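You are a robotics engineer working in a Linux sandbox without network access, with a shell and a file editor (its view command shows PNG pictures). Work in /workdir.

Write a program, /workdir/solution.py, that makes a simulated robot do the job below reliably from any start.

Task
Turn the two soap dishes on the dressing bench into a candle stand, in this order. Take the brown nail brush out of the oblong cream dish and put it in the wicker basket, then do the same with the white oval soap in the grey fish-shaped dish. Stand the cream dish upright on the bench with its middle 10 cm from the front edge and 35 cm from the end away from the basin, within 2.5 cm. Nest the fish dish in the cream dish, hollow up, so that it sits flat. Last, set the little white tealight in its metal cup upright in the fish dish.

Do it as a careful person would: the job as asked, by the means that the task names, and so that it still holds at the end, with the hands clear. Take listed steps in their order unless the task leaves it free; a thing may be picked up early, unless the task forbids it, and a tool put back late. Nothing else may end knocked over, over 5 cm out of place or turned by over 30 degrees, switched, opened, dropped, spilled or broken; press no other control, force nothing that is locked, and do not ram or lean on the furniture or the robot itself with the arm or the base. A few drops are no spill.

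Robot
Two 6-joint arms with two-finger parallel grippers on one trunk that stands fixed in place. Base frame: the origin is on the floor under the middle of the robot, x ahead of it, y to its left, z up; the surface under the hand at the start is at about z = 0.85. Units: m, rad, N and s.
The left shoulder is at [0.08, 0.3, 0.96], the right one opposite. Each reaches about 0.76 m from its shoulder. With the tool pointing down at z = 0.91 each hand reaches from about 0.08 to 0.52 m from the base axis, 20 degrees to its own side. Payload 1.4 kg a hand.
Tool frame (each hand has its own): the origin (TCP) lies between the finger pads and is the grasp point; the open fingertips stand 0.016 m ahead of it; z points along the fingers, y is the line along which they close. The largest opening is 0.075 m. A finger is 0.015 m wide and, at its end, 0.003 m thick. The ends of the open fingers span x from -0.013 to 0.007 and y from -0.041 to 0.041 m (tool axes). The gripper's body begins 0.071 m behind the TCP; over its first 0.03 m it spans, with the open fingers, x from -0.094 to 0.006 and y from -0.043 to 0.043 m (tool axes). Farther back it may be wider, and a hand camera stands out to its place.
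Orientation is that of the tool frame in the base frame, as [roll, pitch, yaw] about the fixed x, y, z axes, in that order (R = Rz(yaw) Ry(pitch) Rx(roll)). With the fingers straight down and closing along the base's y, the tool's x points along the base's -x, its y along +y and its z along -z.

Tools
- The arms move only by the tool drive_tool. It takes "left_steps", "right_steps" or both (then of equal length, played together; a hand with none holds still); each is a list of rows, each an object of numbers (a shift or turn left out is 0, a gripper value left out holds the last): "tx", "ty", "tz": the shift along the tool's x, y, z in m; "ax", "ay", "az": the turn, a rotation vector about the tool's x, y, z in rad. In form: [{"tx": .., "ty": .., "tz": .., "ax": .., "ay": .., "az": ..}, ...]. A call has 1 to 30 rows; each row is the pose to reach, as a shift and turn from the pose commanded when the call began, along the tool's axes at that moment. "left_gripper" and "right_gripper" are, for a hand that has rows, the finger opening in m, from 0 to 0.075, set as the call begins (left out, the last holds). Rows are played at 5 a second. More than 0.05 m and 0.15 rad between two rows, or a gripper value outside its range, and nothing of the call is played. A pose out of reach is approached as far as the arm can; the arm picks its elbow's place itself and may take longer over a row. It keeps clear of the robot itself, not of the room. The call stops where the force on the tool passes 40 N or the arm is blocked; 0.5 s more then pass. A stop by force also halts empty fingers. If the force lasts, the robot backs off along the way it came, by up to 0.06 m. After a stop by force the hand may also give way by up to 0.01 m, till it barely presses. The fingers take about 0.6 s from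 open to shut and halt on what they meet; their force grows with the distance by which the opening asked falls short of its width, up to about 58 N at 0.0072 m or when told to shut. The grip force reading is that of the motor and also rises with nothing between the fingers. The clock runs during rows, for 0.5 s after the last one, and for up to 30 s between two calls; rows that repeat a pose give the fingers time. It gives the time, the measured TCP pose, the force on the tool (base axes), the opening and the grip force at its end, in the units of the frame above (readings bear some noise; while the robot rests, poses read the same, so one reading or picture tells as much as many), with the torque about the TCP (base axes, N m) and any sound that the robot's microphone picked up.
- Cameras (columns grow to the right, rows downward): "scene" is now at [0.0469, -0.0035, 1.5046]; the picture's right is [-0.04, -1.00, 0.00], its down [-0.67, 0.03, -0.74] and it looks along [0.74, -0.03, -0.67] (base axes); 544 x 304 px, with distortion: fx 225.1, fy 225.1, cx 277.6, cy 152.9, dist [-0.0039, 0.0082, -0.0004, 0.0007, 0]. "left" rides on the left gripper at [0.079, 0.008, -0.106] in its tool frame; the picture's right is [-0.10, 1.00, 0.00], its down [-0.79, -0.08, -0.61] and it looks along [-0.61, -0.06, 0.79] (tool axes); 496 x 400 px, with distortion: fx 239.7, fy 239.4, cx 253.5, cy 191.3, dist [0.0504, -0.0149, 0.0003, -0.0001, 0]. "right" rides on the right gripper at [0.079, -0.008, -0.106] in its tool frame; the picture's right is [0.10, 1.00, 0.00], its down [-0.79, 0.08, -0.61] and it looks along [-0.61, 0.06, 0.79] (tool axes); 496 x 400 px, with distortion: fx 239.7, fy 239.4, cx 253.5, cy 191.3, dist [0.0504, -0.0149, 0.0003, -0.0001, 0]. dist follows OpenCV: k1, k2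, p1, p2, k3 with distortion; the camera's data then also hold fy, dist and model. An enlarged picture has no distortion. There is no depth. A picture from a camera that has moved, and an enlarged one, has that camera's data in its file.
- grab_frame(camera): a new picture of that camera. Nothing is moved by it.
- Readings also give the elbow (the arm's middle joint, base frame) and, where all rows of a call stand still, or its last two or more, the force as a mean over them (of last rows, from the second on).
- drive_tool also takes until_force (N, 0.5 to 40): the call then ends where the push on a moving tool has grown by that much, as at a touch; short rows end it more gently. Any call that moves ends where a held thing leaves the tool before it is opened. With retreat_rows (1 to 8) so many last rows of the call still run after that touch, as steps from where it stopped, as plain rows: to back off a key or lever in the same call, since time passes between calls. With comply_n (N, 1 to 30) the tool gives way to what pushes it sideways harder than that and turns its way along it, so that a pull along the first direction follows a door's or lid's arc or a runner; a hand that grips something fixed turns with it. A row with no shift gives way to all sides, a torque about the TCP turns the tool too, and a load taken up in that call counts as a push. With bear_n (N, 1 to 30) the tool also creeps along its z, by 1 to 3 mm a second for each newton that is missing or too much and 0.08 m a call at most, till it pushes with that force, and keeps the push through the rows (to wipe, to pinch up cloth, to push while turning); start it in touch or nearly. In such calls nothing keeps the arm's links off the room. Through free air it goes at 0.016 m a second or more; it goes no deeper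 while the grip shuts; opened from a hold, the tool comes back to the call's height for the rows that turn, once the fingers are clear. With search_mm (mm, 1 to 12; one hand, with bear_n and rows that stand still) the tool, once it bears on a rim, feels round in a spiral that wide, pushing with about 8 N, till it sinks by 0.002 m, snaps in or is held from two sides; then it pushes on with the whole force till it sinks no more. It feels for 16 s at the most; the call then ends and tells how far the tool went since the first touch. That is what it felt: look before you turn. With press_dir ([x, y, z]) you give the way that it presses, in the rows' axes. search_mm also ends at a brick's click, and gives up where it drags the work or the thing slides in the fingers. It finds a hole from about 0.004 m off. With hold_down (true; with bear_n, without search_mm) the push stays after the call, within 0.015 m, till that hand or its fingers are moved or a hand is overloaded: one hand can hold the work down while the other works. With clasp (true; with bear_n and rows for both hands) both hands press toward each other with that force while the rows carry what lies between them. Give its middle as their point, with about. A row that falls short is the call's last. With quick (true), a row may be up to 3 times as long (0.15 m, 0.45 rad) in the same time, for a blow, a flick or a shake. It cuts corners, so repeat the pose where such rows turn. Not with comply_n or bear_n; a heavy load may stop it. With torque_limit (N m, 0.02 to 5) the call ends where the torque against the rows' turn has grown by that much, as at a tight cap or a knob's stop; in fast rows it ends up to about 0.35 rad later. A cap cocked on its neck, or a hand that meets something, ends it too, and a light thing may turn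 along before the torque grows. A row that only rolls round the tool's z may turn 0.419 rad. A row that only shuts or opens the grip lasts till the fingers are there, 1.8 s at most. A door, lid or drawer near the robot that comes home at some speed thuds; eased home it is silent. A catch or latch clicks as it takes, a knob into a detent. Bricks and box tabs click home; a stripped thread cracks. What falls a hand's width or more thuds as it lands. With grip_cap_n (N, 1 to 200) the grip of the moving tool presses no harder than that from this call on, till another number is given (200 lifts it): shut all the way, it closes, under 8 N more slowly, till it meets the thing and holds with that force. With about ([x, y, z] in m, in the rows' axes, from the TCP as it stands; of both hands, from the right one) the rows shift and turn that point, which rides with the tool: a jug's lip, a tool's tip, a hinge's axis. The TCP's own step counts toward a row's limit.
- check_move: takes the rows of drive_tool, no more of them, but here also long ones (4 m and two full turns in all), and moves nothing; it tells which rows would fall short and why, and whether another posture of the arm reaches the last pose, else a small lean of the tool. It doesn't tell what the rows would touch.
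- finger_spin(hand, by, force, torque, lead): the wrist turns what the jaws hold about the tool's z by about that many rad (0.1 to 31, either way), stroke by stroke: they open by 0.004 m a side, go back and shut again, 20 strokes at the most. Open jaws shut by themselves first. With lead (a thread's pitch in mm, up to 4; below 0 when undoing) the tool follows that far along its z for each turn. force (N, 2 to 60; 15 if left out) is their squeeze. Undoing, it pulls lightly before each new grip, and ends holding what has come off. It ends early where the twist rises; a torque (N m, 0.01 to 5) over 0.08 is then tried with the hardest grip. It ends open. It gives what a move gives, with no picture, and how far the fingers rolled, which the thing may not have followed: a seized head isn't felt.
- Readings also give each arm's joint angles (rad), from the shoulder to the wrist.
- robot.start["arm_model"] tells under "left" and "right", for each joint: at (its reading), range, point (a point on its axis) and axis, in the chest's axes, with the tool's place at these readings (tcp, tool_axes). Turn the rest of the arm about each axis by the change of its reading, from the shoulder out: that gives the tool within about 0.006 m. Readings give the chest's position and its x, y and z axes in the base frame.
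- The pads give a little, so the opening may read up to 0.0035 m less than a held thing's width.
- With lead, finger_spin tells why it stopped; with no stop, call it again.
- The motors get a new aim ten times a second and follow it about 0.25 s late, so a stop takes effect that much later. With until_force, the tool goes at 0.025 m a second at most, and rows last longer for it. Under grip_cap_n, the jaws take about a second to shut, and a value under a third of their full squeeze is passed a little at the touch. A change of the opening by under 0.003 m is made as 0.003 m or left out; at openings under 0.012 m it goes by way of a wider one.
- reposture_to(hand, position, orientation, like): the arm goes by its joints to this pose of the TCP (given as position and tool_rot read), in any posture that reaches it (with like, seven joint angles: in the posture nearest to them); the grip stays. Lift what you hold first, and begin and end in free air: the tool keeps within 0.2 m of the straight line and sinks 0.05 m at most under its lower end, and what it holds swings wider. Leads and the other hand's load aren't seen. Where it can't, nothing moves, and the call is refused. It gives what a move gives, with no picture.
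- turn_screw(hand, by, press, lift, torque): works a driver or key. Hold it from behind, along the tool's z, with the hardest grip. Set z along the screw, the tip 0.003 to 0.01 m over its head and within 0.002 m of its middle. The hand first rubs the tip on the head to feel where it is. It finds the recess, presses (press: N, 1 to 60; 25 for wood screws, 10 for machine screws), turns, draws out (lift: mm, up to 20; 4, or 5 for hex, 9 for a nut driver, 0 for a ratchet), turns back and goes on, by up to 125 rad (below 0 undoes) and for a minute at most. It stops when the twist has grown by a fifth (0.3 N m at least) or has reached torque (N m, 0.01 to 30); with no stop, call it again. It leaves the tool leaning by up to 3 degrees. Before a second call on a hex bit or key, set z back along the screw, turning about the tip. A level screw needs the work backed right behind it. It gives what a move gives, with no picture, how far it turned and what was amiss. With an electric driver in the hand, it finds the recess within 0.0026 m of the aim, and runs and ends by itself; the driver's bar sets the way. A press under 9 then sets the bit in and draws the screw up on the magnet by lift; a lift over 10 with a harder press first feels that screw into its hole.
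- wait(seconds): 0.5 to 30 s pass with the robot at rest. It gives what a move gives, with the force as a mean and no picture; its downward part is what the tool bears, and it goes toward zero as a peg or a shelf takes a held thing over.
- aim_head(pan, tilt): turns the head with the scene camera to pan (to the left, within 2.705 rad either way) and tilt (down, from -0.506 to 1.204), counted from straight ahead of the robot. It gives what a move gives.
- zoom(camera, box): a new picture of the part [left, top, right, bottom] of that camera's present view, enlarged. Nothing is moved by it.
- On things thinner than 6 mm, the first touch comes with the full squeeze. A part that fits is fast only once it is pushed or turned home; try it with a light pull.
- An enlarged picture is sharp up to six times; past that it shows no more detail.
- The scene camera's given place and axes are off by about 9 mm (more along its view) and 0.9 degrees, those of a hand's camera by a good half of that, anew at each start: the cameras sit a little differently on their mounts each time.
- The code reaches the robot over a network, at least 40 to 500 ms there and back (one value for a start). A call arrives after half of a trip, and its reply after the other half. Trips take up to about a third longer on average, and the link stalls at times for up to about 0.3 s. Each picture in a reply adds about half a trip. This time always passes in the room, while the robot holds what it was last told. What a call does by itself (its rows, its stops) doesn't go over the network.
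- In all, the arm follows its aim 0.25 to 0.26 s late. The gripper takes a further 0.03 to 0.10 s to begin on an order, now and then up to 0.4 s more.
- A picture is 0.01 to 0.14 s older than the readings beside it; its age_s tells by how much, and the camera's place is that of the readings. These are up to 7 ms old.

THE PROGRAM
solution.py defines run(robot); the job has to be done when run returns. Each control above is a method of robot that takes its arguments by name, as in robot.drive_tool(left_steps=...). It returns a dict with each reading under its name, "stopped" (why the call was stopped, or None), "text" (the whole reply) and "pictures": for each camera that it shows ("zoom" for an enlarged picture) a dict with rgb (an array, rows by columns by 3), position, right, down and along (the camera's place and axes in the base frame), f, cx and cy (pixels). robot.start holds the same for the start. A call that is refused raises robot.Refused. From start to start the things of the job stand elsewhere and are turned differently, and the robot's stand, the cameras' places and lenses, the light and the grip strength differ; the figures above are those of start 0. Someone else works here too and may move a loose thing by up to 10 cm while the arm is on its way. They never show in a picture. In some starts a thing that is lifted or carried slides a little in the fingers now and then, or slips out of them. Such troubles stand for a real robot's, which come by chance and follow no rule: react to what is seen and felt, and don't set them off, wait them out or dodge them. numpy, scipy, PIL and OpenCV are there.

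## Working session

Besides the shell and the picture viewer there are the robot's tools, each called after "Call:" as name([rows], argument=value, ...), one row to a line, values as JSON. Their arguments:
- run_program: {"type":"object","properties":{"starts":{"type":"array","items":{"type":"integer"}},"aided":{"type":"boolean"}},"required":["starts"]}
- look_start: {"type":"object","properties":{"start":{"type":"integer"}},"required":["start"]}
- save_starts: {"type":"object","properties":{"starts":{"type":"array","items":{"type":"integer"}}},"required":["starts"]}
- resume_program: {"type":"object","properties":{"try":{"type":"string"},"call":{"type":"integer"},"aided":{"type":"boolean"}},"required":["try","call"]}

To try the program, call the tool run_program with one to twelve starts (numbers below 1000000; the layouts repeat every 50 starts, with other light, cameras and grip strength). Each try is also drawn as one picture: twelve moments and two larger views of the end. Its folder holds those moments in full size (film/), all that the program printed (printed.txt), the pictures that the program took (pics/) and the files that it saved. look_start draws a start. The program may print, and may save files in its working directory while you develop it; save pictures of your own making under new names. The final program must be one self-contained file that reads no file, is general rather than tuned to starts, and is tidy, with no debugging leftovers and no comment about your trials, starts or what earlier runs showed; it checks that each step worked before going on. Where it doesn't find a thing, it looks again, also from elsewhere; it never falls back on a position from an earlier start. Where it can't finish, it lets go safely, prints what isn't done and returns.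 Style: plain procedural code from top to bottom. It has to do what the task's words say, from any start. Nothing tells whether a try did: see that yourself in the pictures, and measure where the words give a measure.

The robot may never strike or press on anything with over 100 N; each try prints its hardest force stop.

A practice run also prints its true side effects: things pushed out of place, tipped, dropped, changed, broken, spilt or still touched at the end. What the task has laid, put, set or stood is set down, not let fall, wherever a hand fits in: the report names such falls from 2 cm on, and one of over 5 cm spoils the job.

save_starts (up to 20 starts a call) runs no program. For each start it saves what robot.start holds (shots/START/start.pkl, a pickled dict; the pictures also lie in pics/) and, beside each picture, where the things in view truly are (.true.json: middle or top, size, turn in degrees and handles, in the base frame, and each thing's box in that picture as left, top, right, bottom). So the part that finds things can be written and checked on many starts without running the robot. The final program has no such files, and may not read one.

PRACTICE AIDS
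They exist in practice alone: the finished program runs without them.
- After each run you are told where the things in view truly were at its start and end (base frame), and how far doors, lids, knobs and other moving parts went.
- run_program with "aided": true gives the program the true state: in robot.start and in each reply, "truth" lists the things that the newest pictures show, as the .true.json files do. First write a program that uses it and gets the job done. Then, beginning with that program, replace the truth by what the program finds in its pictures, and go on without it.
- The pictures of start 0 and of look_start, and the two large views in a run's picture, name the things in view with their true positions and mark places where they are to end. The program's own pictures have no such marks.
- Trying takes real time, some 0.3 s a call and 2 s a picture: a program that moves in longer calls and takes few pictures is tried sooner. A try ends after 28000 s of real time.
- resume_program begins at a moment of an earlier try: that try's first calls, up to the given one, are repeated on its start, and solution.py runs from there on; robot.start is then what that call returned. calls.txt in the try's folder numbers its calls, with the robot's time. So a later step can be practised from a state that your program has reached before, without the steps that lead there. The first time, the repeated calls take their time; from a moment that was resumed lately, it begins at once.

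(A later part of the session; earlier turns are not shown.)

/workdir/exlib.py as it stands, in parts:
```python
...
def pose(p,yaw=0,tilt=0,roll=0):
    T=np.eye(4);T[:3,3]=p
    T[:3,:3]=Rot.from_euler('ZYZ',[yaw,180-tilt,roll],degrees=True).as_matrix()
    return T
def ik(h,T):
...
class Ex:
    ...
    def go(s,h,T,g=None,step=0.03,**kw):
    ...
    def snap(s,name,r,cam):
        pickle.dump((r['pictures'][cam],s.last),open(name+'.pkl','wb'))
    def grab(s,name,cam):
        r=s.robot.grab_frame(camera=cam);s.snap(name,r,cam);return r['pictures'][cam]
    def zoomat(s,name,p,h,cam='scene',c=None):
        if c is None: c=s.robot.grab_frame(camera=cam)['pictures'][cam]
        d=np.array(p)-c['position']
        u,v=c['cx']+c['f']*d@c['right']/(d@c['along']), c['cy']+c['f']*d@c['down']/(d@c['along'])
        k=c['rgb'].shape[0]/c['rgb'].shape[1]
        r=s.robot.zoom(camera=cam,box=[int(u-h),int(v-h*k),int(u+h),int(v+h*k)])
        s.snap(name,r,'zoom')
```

View /workdir/pics/m.png

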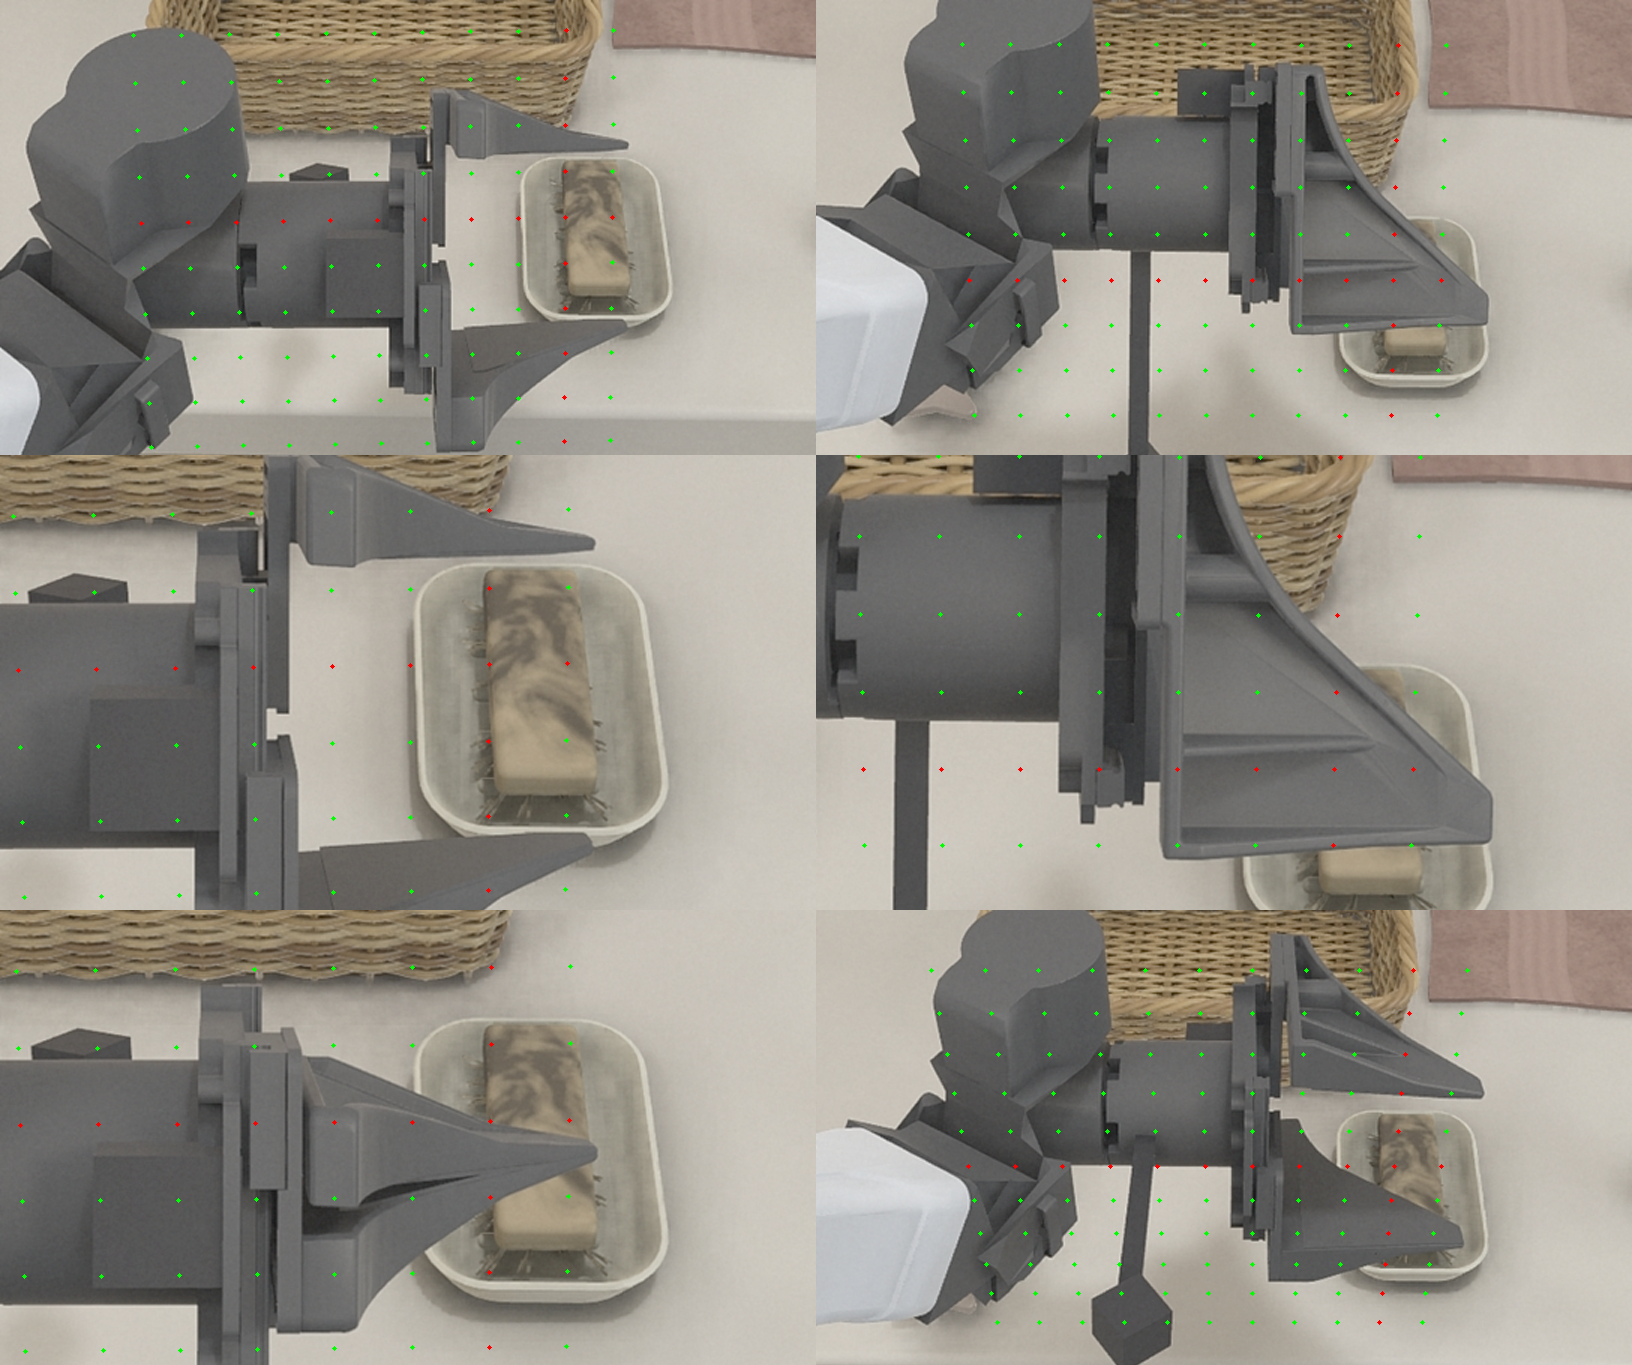

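```bash
cd /workdir; cat > reach.py <<'E'
from exlib import *
import itertools
LO=np.array([-2.5,-1.5,0.3,-1.5,0.1,-2.0]);HI=np.array([2.5,2.0,3.0,1.49,3.05,2.0])
def ok(h,T,m=0.008):
    q,sl=ik(h,T);return (sl>m)&(q>LO).all(-1)&(q<HI).all(-1)
def hand(w):
    P=[]
    for z,x0,x1,t in [(0.016,-0.005,0.005,0.003),(0,-0.02,0.006,0.008),(-0.02,-0.038,0.007,0.015),(-0.035,-0.055,0.008,0.022),(-0.05,-0.094,0.008,0.028),(-0.066,-0.094,0.008,0.028)]:
        for x in np.linspace(x0,x1,2+int((x1-x0)/0.03)):
            for s in (-1,1): P.append([x,s*(w/2+t),z])
    for x in np.linspace(-0.094,0.006,5):
        for y in (-0.043,0,0.043): P.append([x,y,-0.085])
    for z in (-0.11,-0.14,-0.17):
        for a in np.arange(8)*np.pi/4: P.append([-0.044+0.03*np.cos(a),0.03*np.sin(a),z])
    for x in np.arange(0,0.08,0.015): P.append([x,0.006,-0.11])
    for d in itertools.product((-1,1),repeat=3): P.append(np.array([0.085,0.008,-0.114])+0.013*np.array(d))
    return np.array(P)
def bdist(P,b):
    c,s=np.cos(b[2]),np.sin(b[2]);x=P[...,0]-b[0];y=P[...,1]-b[1];z=P[...,2]-0.85
    u=np.abs(c*x+s*y);v=np.abs(-s*x+c*y);r=0.025
    qx=u-(0.144-r);qy=v-(0.104-r)
    d=np.hypot(np.maximum(qx,0),np.maximum(qy,0))+np.minimum(np.maximum(qx,qy),0)-r
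    zz=np.clip(z,0,0.094);return np.hypot(d+0.018*(1-zz/0.094),z-zz)-0.006
def poses(p,yaw,tilt,roll):
    n=len(p);T=np.tile(np.eye(4),(n,1,1));T[:,:3,3]=p
    T[:,:3,:3]=Rot.from_euler('ZYZ',np.c_[yaw,180-tilt,roll],degrees=True).as_matrix();return T
if __name__=='__main__':
  for name,p in [('brush',(0.51,-0.13,0.885)),('brush',(0.51,-0.08,0.885)),('brush',(0.51,-0.03,0.885)),('brush',(0.46,-0.13,0.885)),('brush',(0.41,-0.13,0.885)),('goal',(0.5,0.01,0.885)),('goal',(0.5,0.06,0.885)),('goal',(0.5,0.11,0.885)),('soap',(0.51,0.15,0.88))]:
    o=[]
    for h in ['left','right']:
        t=[t for t in range(0,80) if ok(h,pose(p,0,t))]
        az=np.degrees(np.arctan2(p[1]-(0.3 if h=='left' else -0.3),p[0]-0.06))
        t2=[t for t in range(0,80) if ok(h,pose(p,az,t))]
        o.append((h,t[:1],t2[:1]))
    print(name,p,o)
  rng=np.random.default_rng(0);H=hand(0.045)
  for b in [(0.7,0.06,-90),(0.711,0.003,-89),(0.734,0.095,97),(0.7,0.11,-90),(0.65,0.01,-90),(0.6,0.06,-90)]:
    b=(b[0],b[1],np.radians(b[2]))
    for h in ['left','right']:
      for rl in [(-20,20),(20,60),(60,115),(-60,-20),(-115,-60)]:
        n=40000
        p=np.c_[b[0]+rng.uniform(-0.07,0.03,n),b[1]+rng.uniform(-0.1,0.1,n),np.full(n,0.89)]
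        A=np.c_[rng.uniform(-70,70,n),rng.uniform(0,65,n),rng.uniform(*rl,n)]
        T=poses(p,*A.T);k=ok(h,T)
        if not k.any(): continue
        T=T[k];A=A[k];P=np.einsum('nij,mj->nmi',T[:,:3,:3],H)+T[:,None,:3,3]
        cl=np.minimum(bdist(P,b).min(1),bdist(T[:,:3,3],b)-0.04);i=cl.argmax()
        if cl[i]>0.004: print(np.round(b,2),h,rl,'cl %.3f'%cl[i],np.round(T[i,:3,3],3),np.round(A[i]))
E
python3 reach.py
```

```text
brush (0.51, -0.13, 0.885) [('left', [50], [39]), ('right', [6], [7])]
brush (0.51, -0.08, 0.885) [('left', [38], [31]), ('right', [11], [11])]
brush (0.51, -0.03, 0.885) [('left', [28], [24]), ('right', [18], [17])]
brush (0.46, -0.13, 0.885) [('left', [40], [31]), ('right', [0], [0])]
brush (0.41, -0.13, 0.885) [('left', [31], [23]), ('right', [0], [0])]
goal (0.5, 0.01, 0.885) [('left', [19], [17]), ('right', [22], [20])]
goal (0.5, 0.06, 0.885) [('left', [11], [11]), ('right', [31], [27])]
goal (0.5, 0.11, 0.885) [('left', [6], [6]), ('right', [43], [34])]
soap (0.51, 0.15, 0.88) [('left', [4], [5]), ('right', [55], [42])]
[ 0.7   0.06 -1.57] left (-20, 20) cl 0.007 [0.676 0.109 0.89 ] [-22.  45. -20.]
[ 0.7   0.06 -1.57] left (20, 60) cl 0.014 [0.712 0.021 0.89 ] [-45.  60.  35.]
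[ 0.7   0.06 -1.57] left (60, 115) cl 0.006 [0.722 0.12  0.89 ] [-20.  48.  77.]
[ 0.7   0.06 -1.57] left (-60, -20) cl 0.008 [0.665 0.104 0.89 ] [-36.  45. -35.]
[ 0.7   0.06 -1.57] left (-115, -60) cl 0.011 [0.729 0.065 0.89 ] [ -20.   50. -110.]
[ 0.71  0.   -1.55] right (20, 60) cl 0.005 [ 0.68  -0.028  0.89 ] [39. 55. 45.]
[0.73 0.1  1.69] left (-20, 20) cl 0.006 [0.706 0.14  0.89 ] [ -4.  50. -15.]
[0.73 0.1  1.69] left (20, 60) cl 0.006 [0.745 0.176 0.89 ] [-36.  54.  53.]
[0.73 0.1  1.69] left (60, 115) cl 0.005 [0.725 0.176 0.89 ] [-18.  47.  62.]
[ 0.7   0.11 -1.57] left (-20, 20) cl 0.011 [0.676 0.174 0.89 ] [-5. 41. -0.]
[ 0.7   0.11 -1.57] left (20, 60) cl 0.023 [0.72  0.054 0.89 ] [-48.  62.  31.]
[ 0.7   0.11 -1.57] left (60, 115) cl 0.014 [0.722 0.165 0.89 ] [-0. 45. 98.]
[ 0.7   0.11 -1.57] left (-60, -20) cl 0.011 [0.673 0.111 0.89 ] [-18.  43. -21.]
[ 0.7   0.11 -1.57] left (-115, -60) cl 0.019 [0.725 0.118 0.89 ] [ -1.  45. -89.]
[ 0.65  0.01 -1.57] left (-20, 20) cl 0.024 [ 0.666 -0.042  0.89 ] [-54.  60.  16.]
[ 0.65  0.01 -1.57] left (20, 60) cl 0.026 [ 0.67  -0.042  0.89 ] [-48.  57.  37.]
[ 0.65  0.01 -1.57] left (60, 115) cl 0.018 [ 0.673 -0.017  0.89 ] [-28.  53.  60.]
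[ 0.65  0.01 -1.57] left (-60, -20) cl 0.014 [0.618 0.055 0.89 ] [-23.  38. -21.]
[ 0.65  0.01 -1.57] left (-115, -60) cl 0.027 [ 0.668 -0.011  0.89 ] [ -30.   44. -110.]
[ 0.65  0.01 -1.57] right (-20, 20) cl 0.016 [0.658 0.057 0.89 ] [ 64.  65. -15.]
[ 0.65  0.01 -1.57] right (20, 60) cl 0.014 [ 0.617 -0.027  0.89 ] [45. 40. 45.]
[ 0.65  0.01 -1.57] right (60, 115) cl 0.026 [0.671 0.032 0.89 ] [ 28.  45. 104.]
[ 0.65  0.01 -1.57] right (-60, -20) cl 0.021 [0.669 0.056 0.89 ] [ 41.  58. -43.]
[ 0.65  0.01 -1.57] right (-115, -60) cl 0.009 [ 0.676 -0.068  0.89 ] [ 11.  43. -80.]
[ 0.6   0.06 -1.57] left (-20, 20) cl 0.030 [0.606 0.003 0.89 ] [-66.  47.   6.]
[ 0.6   0.06 -1.57] left (20, 60) cl 0.031 [0.613 0.014 0.89 ] [-58.  39.  29.]
[ 0.6   0.06 -1.57] left (60, 115) cl 0.030 [0.618 0.093 0.89 ] [ 7. 32. 93.]
[ 0.6   0.06 -1.57] left (-60, -20) cl 0.028 [0.614 0.087 0.89 ] [ 29.  38. -58.]
[ 0.6   0.06 -1.57] left (-115, -60) cl 0.034 [0.613 0.056 0.89 ] [ -8.  24. -94.]
[ 0.6   0.06 -1.57] right (-20, 20) cl 0.027 [0.62  0.119 0.89 ] [ 60.  61. -17.]
[ 0.6   0.06 -1.57] right (20, 60) cl 0.017 [0.574 0.031 0.89 ] [33. 36. 40.]
[ 0.6   0.06 -1.57] right (60, 115) cl 0.027 [0.621 0.091 0.89 ] [ 35.  47. 110.]
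[ 0.6   0.06 -1.57] right (-60, -20) cl 0.024 [0.621 0.114 0.89 ] [ 55.  58. -20.]
[ 0.6   0.06 -1.57] right (-115, -60) cl 0.019 [0.629 0.089 0.89 ] [ 28.  53. -61.]
```

```bash
cd /workdir; cat > ex.py <<'E'
def run(robot):
    e=Ex(robot);go=e.go
    tr={t['name']:t for t in robot.start['truth'] if 'centre' in t}
    cream=np.array(tr['soap dish']['centre']);fish=cream+[0,0.28,0]
    robot.aim_head(pan=0.0,tilt=0.95)
    go('left',pose([0.39,0.3,1.0]),0.075);go('right',pose([0.39,-0.3,1.0]))
    park={'left':pose([0.22,0.38,1.0]),'right':pose([0.22,-0.42,1.0])}
    go('right',park['right']);go('left',park['left'])
    r=robot.grab_frame(camera='scene');c=r['pictures']['scene']
    json.dump(r['truth'],open('truth.json','w'))
    e.snap('s_full',r,'scene')
    e.zoomat('s_cream',cream,45,c=c);e.zoomat('s_fish',fish,45,c=c);e.zoomat('s_tea',tr['tealight']['centre'] if 'tealight' in tr else cream+[0.05,-0.15,0],45,c=c)
    e.zoomat('s_basket',tr['guest basket']['centre'],60,c=c)
    e.zoomat('s_l',cream+[0.05,0.3,0],100,c=c);e.zoomat('s_r',cream+[0.05,-0.08,0],100,c=c)
    rng=np.random.default_rng(int(cream[0]*1000+cream[1]*100))
    for h in ['left','right']:
        k=0
        while k<12:
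            tgt=[cream,fish,(cream+fish)/2][k%3] if h=='left' else [cream,cream,(cream+fish)/2][k%3]
            az=np.degrees(np.arctan2(tgt[1]-(0.3 if h=='left' else -0.3),tgt[0]-0.06))
            T=pose([0,0,0],az+rng.uniform(-40,40),rng.uniform(-10,45),rng.uniform(-70,70))
            v=T[:3,:3]@np.array([-0.4,0,0.92]);C=tgt-v*rng.uniform(0.18,0.28)
            T[:3,3]=C-T[:3,:3]@[0.079,0,-0.106]
            q,sl=ik(h,T)
            if sl<0.012 or abs(q[3])>1.48 or abs(q[5])>1.9 or T[2,3]<0.97 or C[2]<1.0 or T[1,3]>0.33 or v[2]>-0.55: continue
            if T[2,3]<1.0 and T[0,3]>cream[0]+0.0: continue
            go(h,T);e.grab(f'{h}_{k}',h);k+=1
        go(h,park[h])
E
cat exlib.py ex.py > solution.py
```

```text
(no output)
```

Call:
run_program(starts=[0,3,14], aided=true)

```text
start 0: the program ran to its end; ended at 102 s after 62 calls; force stops 0; side effects: none; picture: runs/008_start0/film.png
truly, at the start (base frame, m): worn nail brush middle [0.51, -0.08, 0.876], turned 180.0 degrees; guest basket top [0.7, 0.06, 0.858], turned -90.0 degrees; guest soap middle [0.51, 0.2, 0.871], turned -180.0 degrees; soap dish middle [0.51, -0.08, 0.862], turned 180.0 degrees; dressing bench top top [0.79, -0.36, 0.85], turned -180.0 degrees; fish soap dish middle [0.499, 0.2, 0.865], turned 180.0 degrees; soap dish top [0.51, -0.08, 0.86], turned 180.0 degrees; tealight middle [0.523, -0.244, 0.858], turned 121.0 degrees; spa dish top [0.51, 0.2, 0.854], turned 180.0 degrees; bench top left drawer middle [0.624, 0.171, 0.634], slid to 0.0 (shut 0.0, open 0.43); guest basket middle [0.7, 0.06, 0.9], turned -90.0 degrees; comb middle [0.79, -0.49, 0.852], turned 174.0 degrees; face cloth middle [0.839, -0.266, 0.853], its own corners [[0.997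, -0.111, 0.853], [0.695, -0.108, 0.853], [0.687, -0.412, 0.853], [0.989, -0.414, 0.853]], 100% lying open; linen cupboard left door middle [0.434, -0.205, 0.449], turned to 0.0 degrees (shut 0.0, open 100.0)
truly, at the end (base frame, m): worn nail brush middle [0.51, -0.08, 0.876], turned 180.0 degrees; guest basket top [0.7, 0.06, 0.858], turned -90.0 degrees; guest soap middle [0.51, 0.2, 0.871], turned -180.0 degrees; soap dish middle [0.51, -0.08, 0.862], turned 180.0 degrees; dressing bench top top [0.79, -0.36, 0.85], turned -180.0 degrees; fish soap dish middle [0.499, 0.2, 0.865], turned 180.0 degrees; soap dish top [0.51, -0.08, 0.86], turned 180.0 degrees; tealight middle [0.523, -0.244, 0.858], turned 121.0 degrees; spa dish top [0.51, 0.2, 0.854], turned 180.0 degrees; towel warmer switch middle [0.528, 0.63, 0.834], turned to -7.0 degrees (shut -7.0, open 7.0)
truly, parts that move: bench top left drawer slides from 0 (shut) to 430 (open) mm: 0 at the start, 0 to 0 on the way, 0 at the end; linen cupboard left door turns from 0 (shut) to 100 (open) degrees: 0 at the start, 0 to 0 on the way, 0 at the end; towel warmer switch turns from -7 (shut) to 7 (open) degrees: -7 at the start, -7 to -7 on the way, -7 at the end
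l [0.39 0.3  1.  ] [-0.9  0.5 -4.2] [-1.4, 0.3, -3.4] 0.0749 0.0 
r [ 0.39 -0.3   1.  ] [-0.8  0.7 -7.5] [0.3, -0.2, -2.4] 0.0749 0.0 
r [ 0.22 -0.42  1.  ] [-0.5  0.2 -1.7] [3.9, -0.6, 1.9] 0.0749 0.1 
l [0.22 0.38 1.  ] [1.2 2.1 2. ] [4.5, -0.4, 2.8] 0.0749 0.0 
l [ 0.4424 -0.0873  0.9787] [1.2 1.3 4.1] [-5.0, 5.4, -4.2] 0.0749 0.0 
l [0.4181 0.2305 0.9764] [ 3.5 -1.2 -0.7] [2.8, -1.7, 1.8] 0.0749 0.1 
l [0.4463 0.0721 1.    ] [1.2 3.5 2.9] [-1.5, 1.7, -1.8] 0.0749 0.0 
l [ 0.4279 -0.0666  0.9701] [-0.7  1.4 -4.2] [0.3, 0.1, -0.1] 0.0749 0.0 
l [0.4433 0.2227 0.971 ] [ 0.2 -3.  -2.8] [0.3, -1.4, 0.0] 0.0749 0.1 
l [0.4415 0.0984 0.9889] [1.6 0.1 0.1] [-6.7, 5.8, -3.8] 0.0749 0.1 
l [ 0.4156 -0.0569  0.9769] [ 0.7  1.9 -3.1] [0.6, -0.5, -0.4] 0.0749 0.1 
l [0.482  0.1629 0.9983] [-2.5 -1.   2.6] [-6.4, 1.0, -3.6] 0.0749 0.0 
l [0.4559 0.1124 0.9715] [ 1.8  1.6 -4.4] [0.8, -0.3, -0.6] 0.0749 0.1 
l [ 0.4253 -0.0471  0.982 ] [-1.1  0.9  2.5] [3.1, -1.4, 1.6] 0.0749 0.1 
l [0.4548 0.2106 0.9953] [-3.2 -2.2 -3.3] [7.8, -3.3, 2.8] 0.0749 0.0 
l [0.4481 0.0663 0.9807] [-0.   1.7 -4.3] [0.4, 0.0, -0.7] 0.0749 0.0 
l [0.22 0.38 1.  ] [ 2.9 -0.4 -0.3] [1.9, -1.7, 0.4] 0.0749 0.1 
r [ 0.458  -0.1122  1.0024] [ 1.4 -5.1  3.8] [-11.1, -4.3, -5.9] 0.0749 0.1 
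r [ 0.4624 -0.1327  0.9956] [ 1.9 -1.5 -4.6] [11.1, 3.4, 3.7] 0.0749 0.1 
r [ 0.4997 -0.0142  0.9808] [ 1.4 -4.3  2.5] [-2.7, -2.3, -1.8] 0.0749 0.1 
r [ 0.475  -0.1221  0.9905] [ 2.7  3.8 -5.6] [8.4, 4.9, 3.3] 0.0749 0.0 
r [ 0.4659 -0.1336  0.9702] [ 1.6  1.2 -4. ] [8.4, 2.9, 2.5] 0.0749 0.1 
r [0.4302 0.0261 0.9812] [-0.6 -1.   1.6] [1.3, 0.9, 0.8] 0.0749 0.0 
r [ 0.4634 -0.1018  0.9865] [ 0.3  0.6 -5.7] [1.4, 1.8, -0.2] 0.0749 0.0 
r [ 0.448  -0.1583  0.9761] [ 0.9  1.1 -3.3] [6.4, 3.4, 1.8] 0.0749 0.0 
r [0.4215 0.0152 0.9763] [1.  0.6 1.7] [-7.0, -6.9, -4.3] 0.0749 0.1 
r [ 0.4836 -0.1678  0.9834] [ 1.3 -1.9  6. ] [-0.1, -0.1, 0.3] 0.0749 0.0 
r [ 0.4685 -0.1124  0.9872] [ 0.4 -1.5  2.8] [6.7, 1.2, 2.5] 0.0749 0.1 
r [0.4953 0.0052 0.9721] [ 1.6 -2.9 -6. ] [1.9, 0.3, 0.6] 0.0749 0.0 
r [ 0.22 -0.42  1.  ] [1.3 2.  0.8] [-1.0, 1.1, -1.0] 0.0749 0.0

start 3: the program ran to its end; ended at 107 s after 62 calls; force stops 0; side effects: none; picture: runs/008_start3/film.png
truly, at the start (base frame, m): worn nail brush middle [0.46, -0.08, 0.876], turned 180.0 degrees; guest basket top [0.677, 0.124, 0.858], turned 89.0 degrees; guest soap middle [0.46, 0.2, 0.871], turned -180.0 degrees; soap dish middle [0.46, -0.08, 0.862], turned 180.0 degrees; dressing bench top top [0.74, -0.36, 0.85], turned -180.0 degrees; fish soap dish middle [0.449, 0.2, 0.865], turned 180.0 degrees; soap dish top [0.46, -0.08, 0.86], turned 180.0 degrees; tealight middle [0.635, -0.068, 0.858], turned -48.0 degrees; spa dish top [0.46, 0.2, 0.854], turned 180.0 degrees; guest basket middle [0.677, 0.124, 0.9], turned 89.0 degrees; bench top left drawer middle [0.574, 0.171, 0.634], slid to 0.0 (shut 0.0, open 0.43); face cloth middle [0.789, -0.266, 0.853], its own corners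 [[0.947, -0.111, 0.853], [0.645, -0.108, 0.853], [0.637, -0.412, 0.853], [0.939, -0.414, 0.853]], 100% lying open; hairbrush middle [0.75, -0.591, 0.87], turned -168.0 degrees; linen cupboard left door middle [0.384, -0.205, 0.449], turned to 0.0 degrees (shut 0.0, open 100.0)
truly, at the end (base frame, m): worn nail brush middle [0.46, -0.08, 0.876], turned 180.0 degrees; guest basket top [0.677, 0.124, 0.858], turned 89.0 degrees; guest soap middle [0.46, 0.2, 0.871], turned -180.0 degrees; soap dish middle [0.46, -0.08, 0.862], turned 180.0 degrees; dressing bench top top [0.74, -0.36, 0.85], turned -180.0 degrees; fish soap dish middle [0.449, 0.2, 0.865], turned 180.0 degrees; soap dish top [0.46, -0.08, 0.86], turned 180.0 degrees; tealight middle [0.635, -0.068, 0.858], turned -48.0 degrees; spa dish top [0.46, 0.2, 0.854], turned 180.0 degrees
truly, parts that move: bench top left drawer slides from 0 (shut) to 430 (open) mm: 0 at the start, 0 to 0 on the way, 0 at the end; linen cupboard left door turns from 0 (shut) to 100 (open) degrees: 0 at the start, 0 to 0 on the way, 0 at the end; towel warmer switch turns from -7 (shut) to 7 (open) degrees: -7 at the start, -7 to -7 on the way, -7 at the end
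l [0.39 0.3  1.  ] [ 0.3 -1.8 -5.4] [-1.7, -0.1, -2.7] 0.0749 0.1 
r [ 0.39 -0.3   1.  ] [-0.8 -0.2 -5.7] [1.6, -0.8, -0.8] 0.0749 0.2 
r [ 0.22 -0.42  1.  ] [ 0.5 -4.7  1.3] [3.5, -1.2, 1.5] 0.0749 0.0 
l [0.22 0.38 1.  ] [2.6 0.9 2.4] [4.5, 0.8, 1.9] 0.0749 0.0 
l [ 0.4179 -0.0021  0.98  ] [0.9 2.9 2.9] [-9.8, 6.4, -4.7] 0.0749 0.0 
l [0.4002 0.1973 0.9712] [ 1.4 -3.2  0.6] [-0.8, 0.7, -0.7] 0.0749 0.0 
l [0.4237 0.0838 0.9753] [0.4 3.3 2.9] [-8.3, 3.8, -4.2] 0.0749 0.2 
l [ 0.4062 -0.0239  0.9929] [-1.5 -0.3  2.5] [-7.5, 8.3, -6.1] 0.0749 0.0 
l [0.4059 0.2381 0.9899] [ 4.3  1.1 -2.4] [5.8, -2.6, 2.7] 0.0749 0.1 
l [0.3783 0.0271 0.9781] [-0.5  2.4 -0.3] [-3.4, 6.2, -4.2] 0.0749 0.1 
l [0.4294 0.0084 0.9758] [-0.8  0.5  2.3] [-7.1, 4.4, -4.0] 0.0749 0.0 
l [0.3848 0.1659 0.9788] [ 2.  -1.9 -1.2] [3.5, -1.6, 0.8] 0.0749 0.1 
l [0.412  0.1089 0.9877] [0.9 1.8 0.9] [-4.7, 2.8, -3.8] 0.0749 0.0 
l [ 0.3903 -0.039   0.9747] [-0.3 -0.1 -3.7] [1.6, 0.4, 0.8] 0.0749 0.0 
l [0.3868 0.242  0.9764] [-1.3  2.3 -2.7] [-4.8, -1.9, -3.6] 0.0749 0.0 
l [0.3952 0.074  0.978 ] [ 0.4  0.9 -1.1] [-6.7, 4.5, -2.8] 0.0749 0.0 
l [0.22 0.38 1.  ] [1.5 0.8 0.4] [2.0, -1.2, -0.8] 0.0749 0.0 
r [ 0.3727 -0.0783  0.9722] [-1.7  0.3 -0.8] [-4.8, -5.0, -2.5] 0.0749 0.0 
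r [ 0.3826 -0.1055  0.9883] [-1.   0.3  1. ] [-5.5, -2.8, -2.7] 0.0749 0.1 
r [0.3943 0.0082 0.9728] [-2.2 -1.3  1.3] [-5.0, -7.3, -3.5] 0.0749 0.1 
r [ 0.3999 -0.1387  0.9858] [ 2.  -0.3 -4.9] [-1.9, 0.0, -1.0] 0.0749 0.1 
r [ 0.3978 -0.0664  0.9961] [-0.9 -1.5  1. ] [-4.7, -3.8, -3.4] 0.0749 0.0 
r [0.4072 0.0214 0.9781] [ 1.9 -0.5  3.4] [4.0, 2.5, 2.8] 0.0749 0.1 
r [ 0.3743 -0.0901  0.9776] [-2.   2.5 -1.2] [4.2, 3.9, 2.0] 0.0749 0.0 
r [ 0.3957 -0.1034  0.9755] [-0.1 -0.2 -0.3] [-3.4, -2.9, -1.4] 0.0749 0.1 
r [0.363  0.0572 0.9723] [-1.6 -1.3  4. ] [0.5, 0.8, 1.1] 0.0749 0.1 
r [ 0.3956 -0.154   0.975 ] [ 2.4  0.9 -0.6] [1.9, 0.6, 0.3] 0.0749 0.0 
r [ 0.4479 -0.1352  0.9914] [-0.1 -0.4  1.8] [-4.4, -2.0, -3.3] 0.0749 0.0 
r [0.4152 0.0113 0.9729] [ 0.3 -0.6  2. ] [-5.9, -6.7, -2.6] 0.0749 0.1 
r [ 0.22 -0.42  1.  ] [ 1.7 -1.1 -0.6] [-1.0, 1.7, -1.9] 0.0749 0.0

start 14: the program ran to its end; ended at 93 s after 62 calls; force stops 0; side effects: none; picture: runs/008_start14/film.png
truly, at the start (base frame, m): worn nail brush middle [0.41, -0.08, 0.876], turned 180.0 degrees; guest basket top [0.612, 0.088, 0.858], turned -92.0 degrees; guest soap middle [0.41, 0.2, 0.871], turned -180.0 degrees; soap dish middle [0.41, -0.08, 0.862], turned 180.0 degrees; dressing bench top top [0.69, -0.36, 0.85], turned -180.0 degrees; fish soap dish middle [0.399, 0.2, 0.865], turned 180.0 degrees; soap dish top [0.41, -0.08, 0.86], turned 180.0 degrees; tealight middle [0.416, -0.196, 0.858], turned -112.0 degrees; spa dish top [0.41, 0.2, 0.854], turned 180.0 degrees; guest basket middle [0.612, 0.088, 0.9], turned -92.0 degrees; bench top left drawer middle [0.524, 0.171, 0.634], slid to 0.0 (shut 0.0, open 0.43); face cloth middle [0.739, -0.266, 0.853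], its own corners [[0.897, -0.111, 0.853], [0.595, -0.108, 0.853], [0.587, -0.412, 0.853], [0.889, -0.414, 0.853]], 100% lying open; hairbrush middle [0.7, -0.591, 0.87], turned -168.0 degrees
truly, at the end (base frame, m): worn nail brush middle [0.41, -0.08, 0.876], turned 180.0 degrees; guest basket top [0.612, 0.088, 0.858], turned -92.0 degrees; guest soap middle [0.41, 0.2, 0.871], turned -180.0 degrees; soap dish middle [0.41, -0.08, 0.862], turned 180.0 degrees; dressing bench top top [0.69, -0.36, 0.85], turned -180.0 degrees; fish soap dish middle [0.399, 0.2, 0.865], turned 180.0 degrees; soap dish top [0.41, -0.08, 0.86], turned 180.0 degrees; tealight middle [0.416, -0.196, 0.858], turned -112.0 degrees; spa dish top [0.41, 0.2, 0.854], turned 180.0 degrees
truly, parts that move: bench top left drawer slides from 0 (shut) to 430 (open) mm: 0 at the start, 0 to 0 on the way, 0 at the end; towel warmer door turns from 0 (shut) to 110 (open) degrees: 0 at the start, 0 to 0 on the way, 0 at the end; towel warmer switch turns from -7 (shut) to 7 (open) degrees: -7 at the start, -7 to -7 on the way, -7 at the end
l [0.39 0.3  1.  ] [-0.8 -2.  -5. ] [5.6, 0.7, 1.2] 0.075 0.0 
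r [ 0.39 -0.3   1.  ] [-0.9 -1.5 -4.3] [5.9, 0.3, 1.5] 0.075 0.1 
r [ 0.22 -0.42  1.  ] [ 2.3 -1.2 -0.7] [4.1, -1.8, 3.7] 0.075 0.1 
l [0.22 0.38 1.  ] [2.7 0.2 0.9] [4.5, -1.0, 1.8] 0.075 0.1 
l [ 0.3933 -0.0204  0.9773] [1.6 2.1 2.8] [-6.3, 8.1, -4.0] 0.075 0.0 
l [0.37   0.1739 0.9926] [ 2.2 -1.2 -1.1] [4.5, -3.2, 1.5] 0.075 0.1 
l [0.4024 0.0967 0.997 ] [-0.2  1.   1.4] [-7.0, 6.7, -4.8] 0.075 0.1 
l [ 0.365  -0.0426  0.9755] [-1.3  3.6  1.6] [-4.1, 5.9, -2.7] 0.075 0.1 
l [0.3881 0.209  0.9905] [-0.4 -0.3 -3.6] [-0.8, -0.8, -3.6] 0.075 0.1 
l [0.3656 0.092  0.9802] [ 1.3  0.4 -3. ] [6.3, -3.9, 2.6] 0.075 0.1 
l [ 0.3759 -0.0852  0.9743] [0.6 1.7 3.3] [-6.7, 8.1, -4.3] 0.075 0.1 
l [0.3825 0.1817 0.9971] [ 2.8 -1.4 -3.6] [2.8, -1.6, 0.7] 0.075 0.0 
l [0.3304 0.0754 0.9706] [ 0.6  0.6 -2.1] [0.7, -1.0, 0.3] 0.075 0.0 
l [ 0.3783 -0.0451  0.9729] [1.6 2.  3.1] [-4.8, 7.4, -4.4] 0.075 0.0 
l [0.3847 0.1759 0.9912] [ 3.  -1.1 -2.9] [5.8, -1.8, 1.4] 0.075 0.0 
l [0.3737 0.102  0.9706] [0.2 2.4 2.6] [-1.0, 0.7, -0.4] 0.075 0.1 
l [0.22 0.38 1.  ] [ 3.1 -1.1  0.1] [4.2, -0.6, 3.4] 0.075 0.1 
r [ 0.3822 -0.069   0.9961] [-2.5 -1.6  1.7] [-6.6, -4.6, -4.9] 0.075 0.2 
r [ 0.3814 -0.1455  0.9768] [ 0.4  0.1 -0.9] [-2.7, 0.6, -1.6] 0.075 0.0 
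r [0.3464 0.0539 0.996 ] [ 0.2 -1.3  2.6] [-1.6, -4.2, -1.3] 0.075 0.1 
r [ 0.3113 -0.1165  0.9721] [1.3 0.4 1.1] [2.4, 2.2, 3.4] 0.075 0.1 
r [ 0.3661 -0.1021  1.0034] [-1.3 -1.2  0.8] [-4.2, -4.4, -4.8] 0.075 0.1 
r [ 0.3833 -0.0279  0.9858] [ 0.2 -0.9 -1.3] [-2.3, -0.8, -1.4] 0.075 0.0 
r [ 0.3833 -0.0795  0.9744] [-1.7  0.4  1.3] [-8.3, -4.6, -3.2] 0.075 0.0 
r [ 0.3979 -0.1394  0.9917] [ 1.3  0.7 -1.8] [6.4, 4.0, 3.1] 0.075 0.1 
r [0.3682 0.0155 0.9971] [-0.3 -2.4  2. ] [-5.7, -5.6, -4.9] 0.075 0.1 
r [ 0.3383 -0.1117  0.9794] [-0.8  3.1  0.1] [-1.3, -1.3, -0.8] 0.075 0.1 
r [ 0.3305 -0.1147  0.9746] [-0.4  0.6 -0.9] [2.7, 2.6, 2.0] 0.075 0.0 
r [0.3819 0.0026 0.9784] [-3.1 -0.4  1.2] [-8.4, -7.7, -3.7] 0.075 0.0 
r [ 0.22 -0.42  1.  ] [-1.   2.2 -0.9] [-2.3, 2.1, -0.9] 0.075 0.0
```

```bash
cd /workdir; cat > vis.py <<'E'
import pickle,cv2,numpy as np,json
from scipy.spatial.transform import Rotation as Rot
def load(run,n): return pickle.load(open(f'/workdir/runs/{run}/{n}.pkl','rb'))
def campose(c):
    T=np.eye(4);R=np.c_[c['right'],c['down'],c['along']];u,_,v=np.linalg.svd(R);T[:3,:3]=u@v;T[:3,3]=c['position'];return T
def undist(c):
    if 'dist' not in c: return c['rgb']
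    K=np.array([[c['f'],0,c['cx']],[0,c['fy'],c['cy']],[0,0,1]]);K2=K.copy();K2[1,1]=c['f']
    return cv2.undistort(c['rgb'],K,np.array(c['dist']),None,K2)
def proj(c,P,T=None):
    T=campose(c) if T is None else T
    d=(np.atleast_2d(P)-T[:3,3])@T[:3,:3]
    return np.c_[c['cx']+c['f']*d[:,0]/d[:,2],c['cy']+c['f']*d[:,1]/d[:,2]]
def ortho(c,ctr,half,z,res,T=None):
    n=int(2*half/res);g=(np.arange(n)-(n-1)/2)*res
    X,Y=np.meshgrid(ctr[0]-g,ctr[1]-g,indexing='ij')
    u=proj(c,np.c_[X.ravel(),Y.ravel(),np.full(n*n,z)],T).astype(np.float32).reshape(n,n,2)
    return cv2.remap(undist(c),u[...,0],u[...,1],cv2.INTER_CUBIC)
def mont(ims,cols,f='pics/m.png',s=1):
    h=max(m.shape[0] for m in ims);w=max(m.shape[1] for m in ims);W=np.zeros((h*((len(ims)+cols-1)//cols),w*cols,3),np.uint8)
    for i,m in enumerate(ims): W[i//cols*h:i//cols*h+m.shape[0],i%cols*w:i%cols*w+m.shape[1]]=m if m.ndim==3 else m[...,None]
    if s!=1: W=cv2.resize(W,None,fx=s,fy=s,interpolation=cv2.INTER_AREA if s<1 else cv2.INTER_CUBIC)
    cv2.imwrite('/workdir/'+f,W[...,::-1])
E
python3 -c "
from vis import *
mont([load('008_start3',f'left_{k}')[0]['rgb'] for k in range(6)]+[load('008_start14',f'right_{k}')[0]['rgb'] for k in range(3)],3)
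ims=[]
for r in ['008_start0','008_start14']:
    tr={t['name']:t for t in json.load(open(f'runs/{r}/truth.json')) if 'centre' in t}
    for n,k,z in [('s_cream','soap dish',0.874),('s_fish','fish soap dish',0.879)]:
        im=ortho(load(r,n)[0],tr[k]['centre'],0.1,z,0.0003)
        for i in range(0,21):
            for j in range(21): cv2.circle(im,(int(i*33.33),int(j*33.33)),1,(255,0,0) if i==10 or j==10 else (0,255,0),-1)
        ims.append(im)
mont(ims,2,'pics/m2.png')
"
```

```text
(no output)
```

View /workdir/pics/m.png

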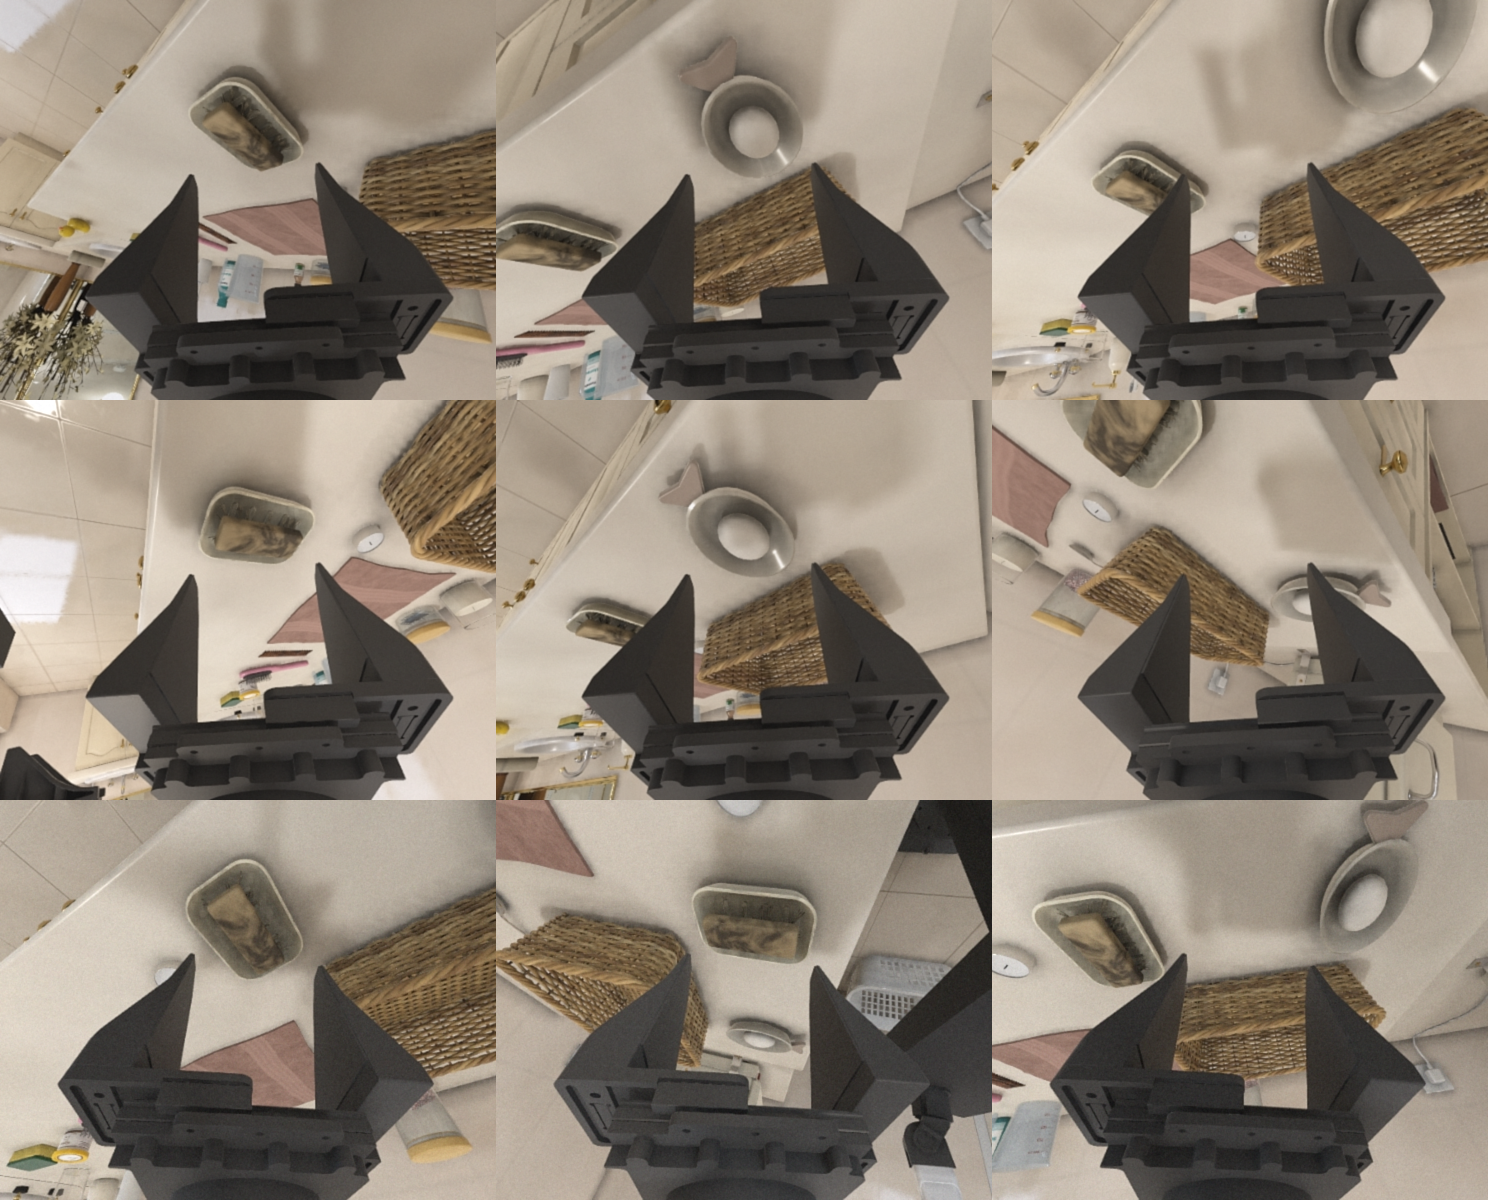

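View /workdir/pics/m2.png

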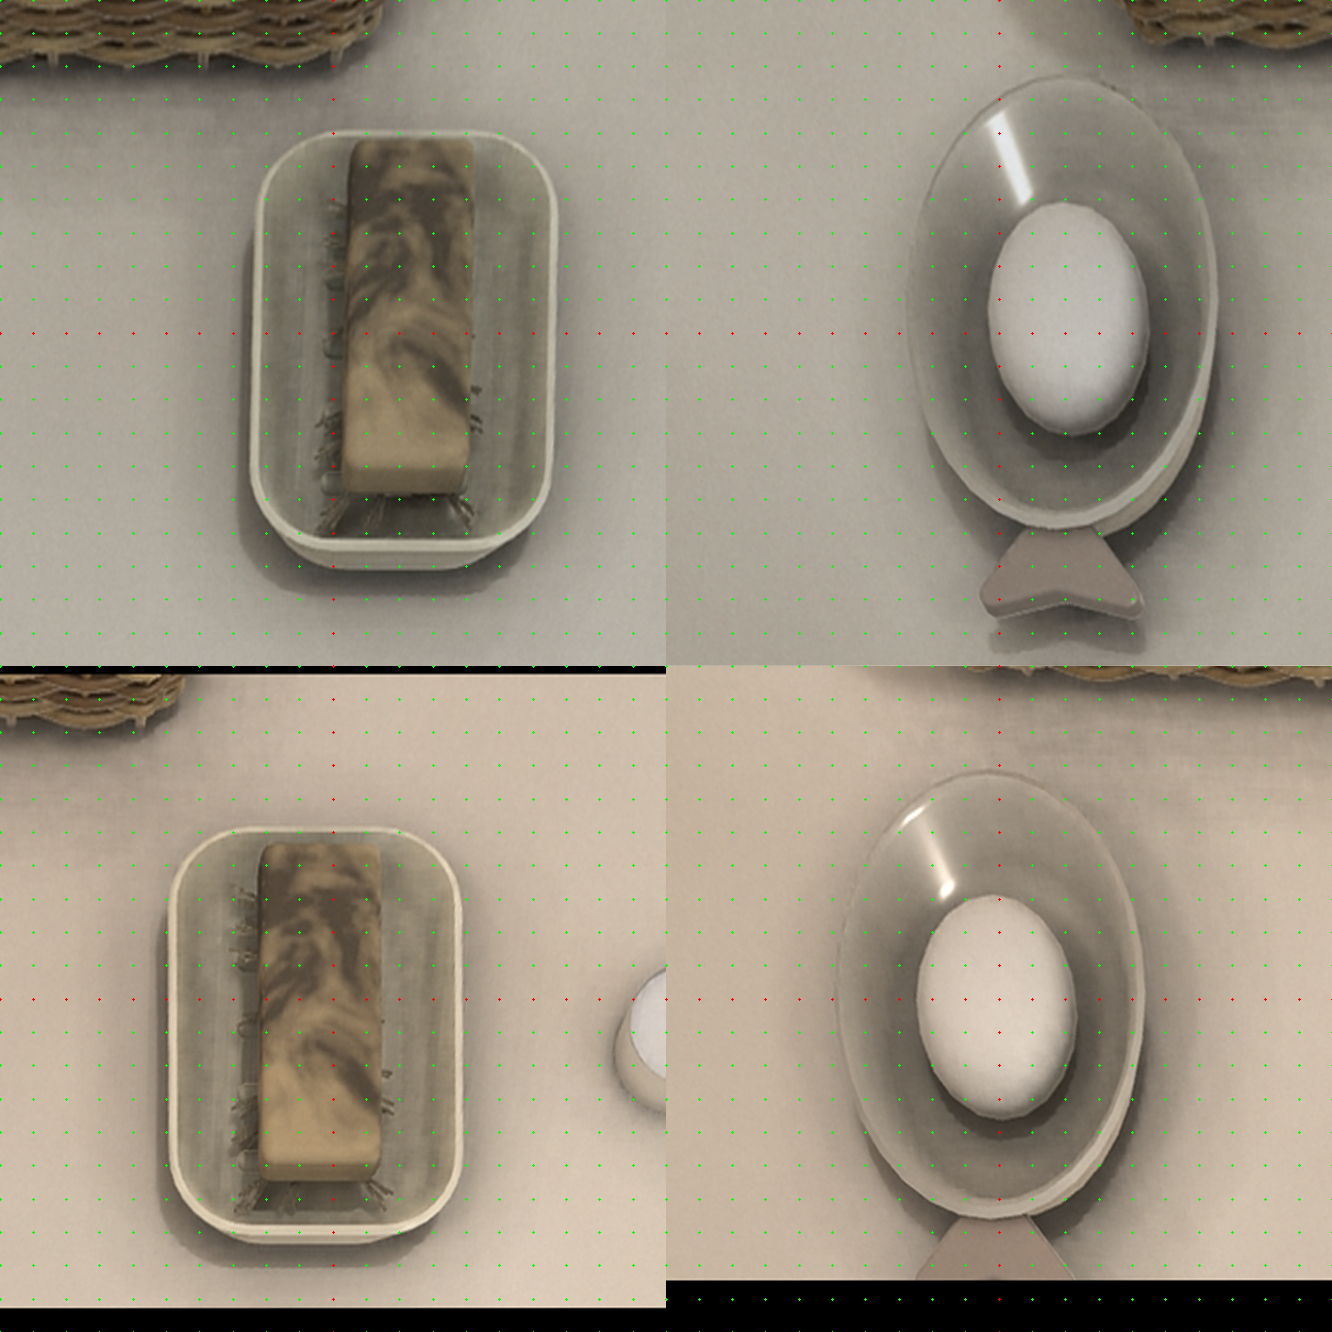

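```bash
cd /workdir; python3 -c "
from vis import *
ims=[]
for r,n in [('008_start14','s_l'),('008_start0','s_r'),('008_start3','left_4')]:
    im=load(r,n)[0]['rgb'][:307];L=np.log(cv2.GaussianBlur(im.astype(np.float32),(0,0),1)+8)
    w=L[...,0]-L[...,2];g=L[...,1]-(L[...,0]+L[...,2])/2
    ims+=[im,np.clip(100+(w-np.median(w))*600,0,255).astype(np.uint8),np.clip(128+(g-np.median(g))*1500,0,255).astype(np.uint8)]
mont(ims,3)
"
```

```text
(no output)
```

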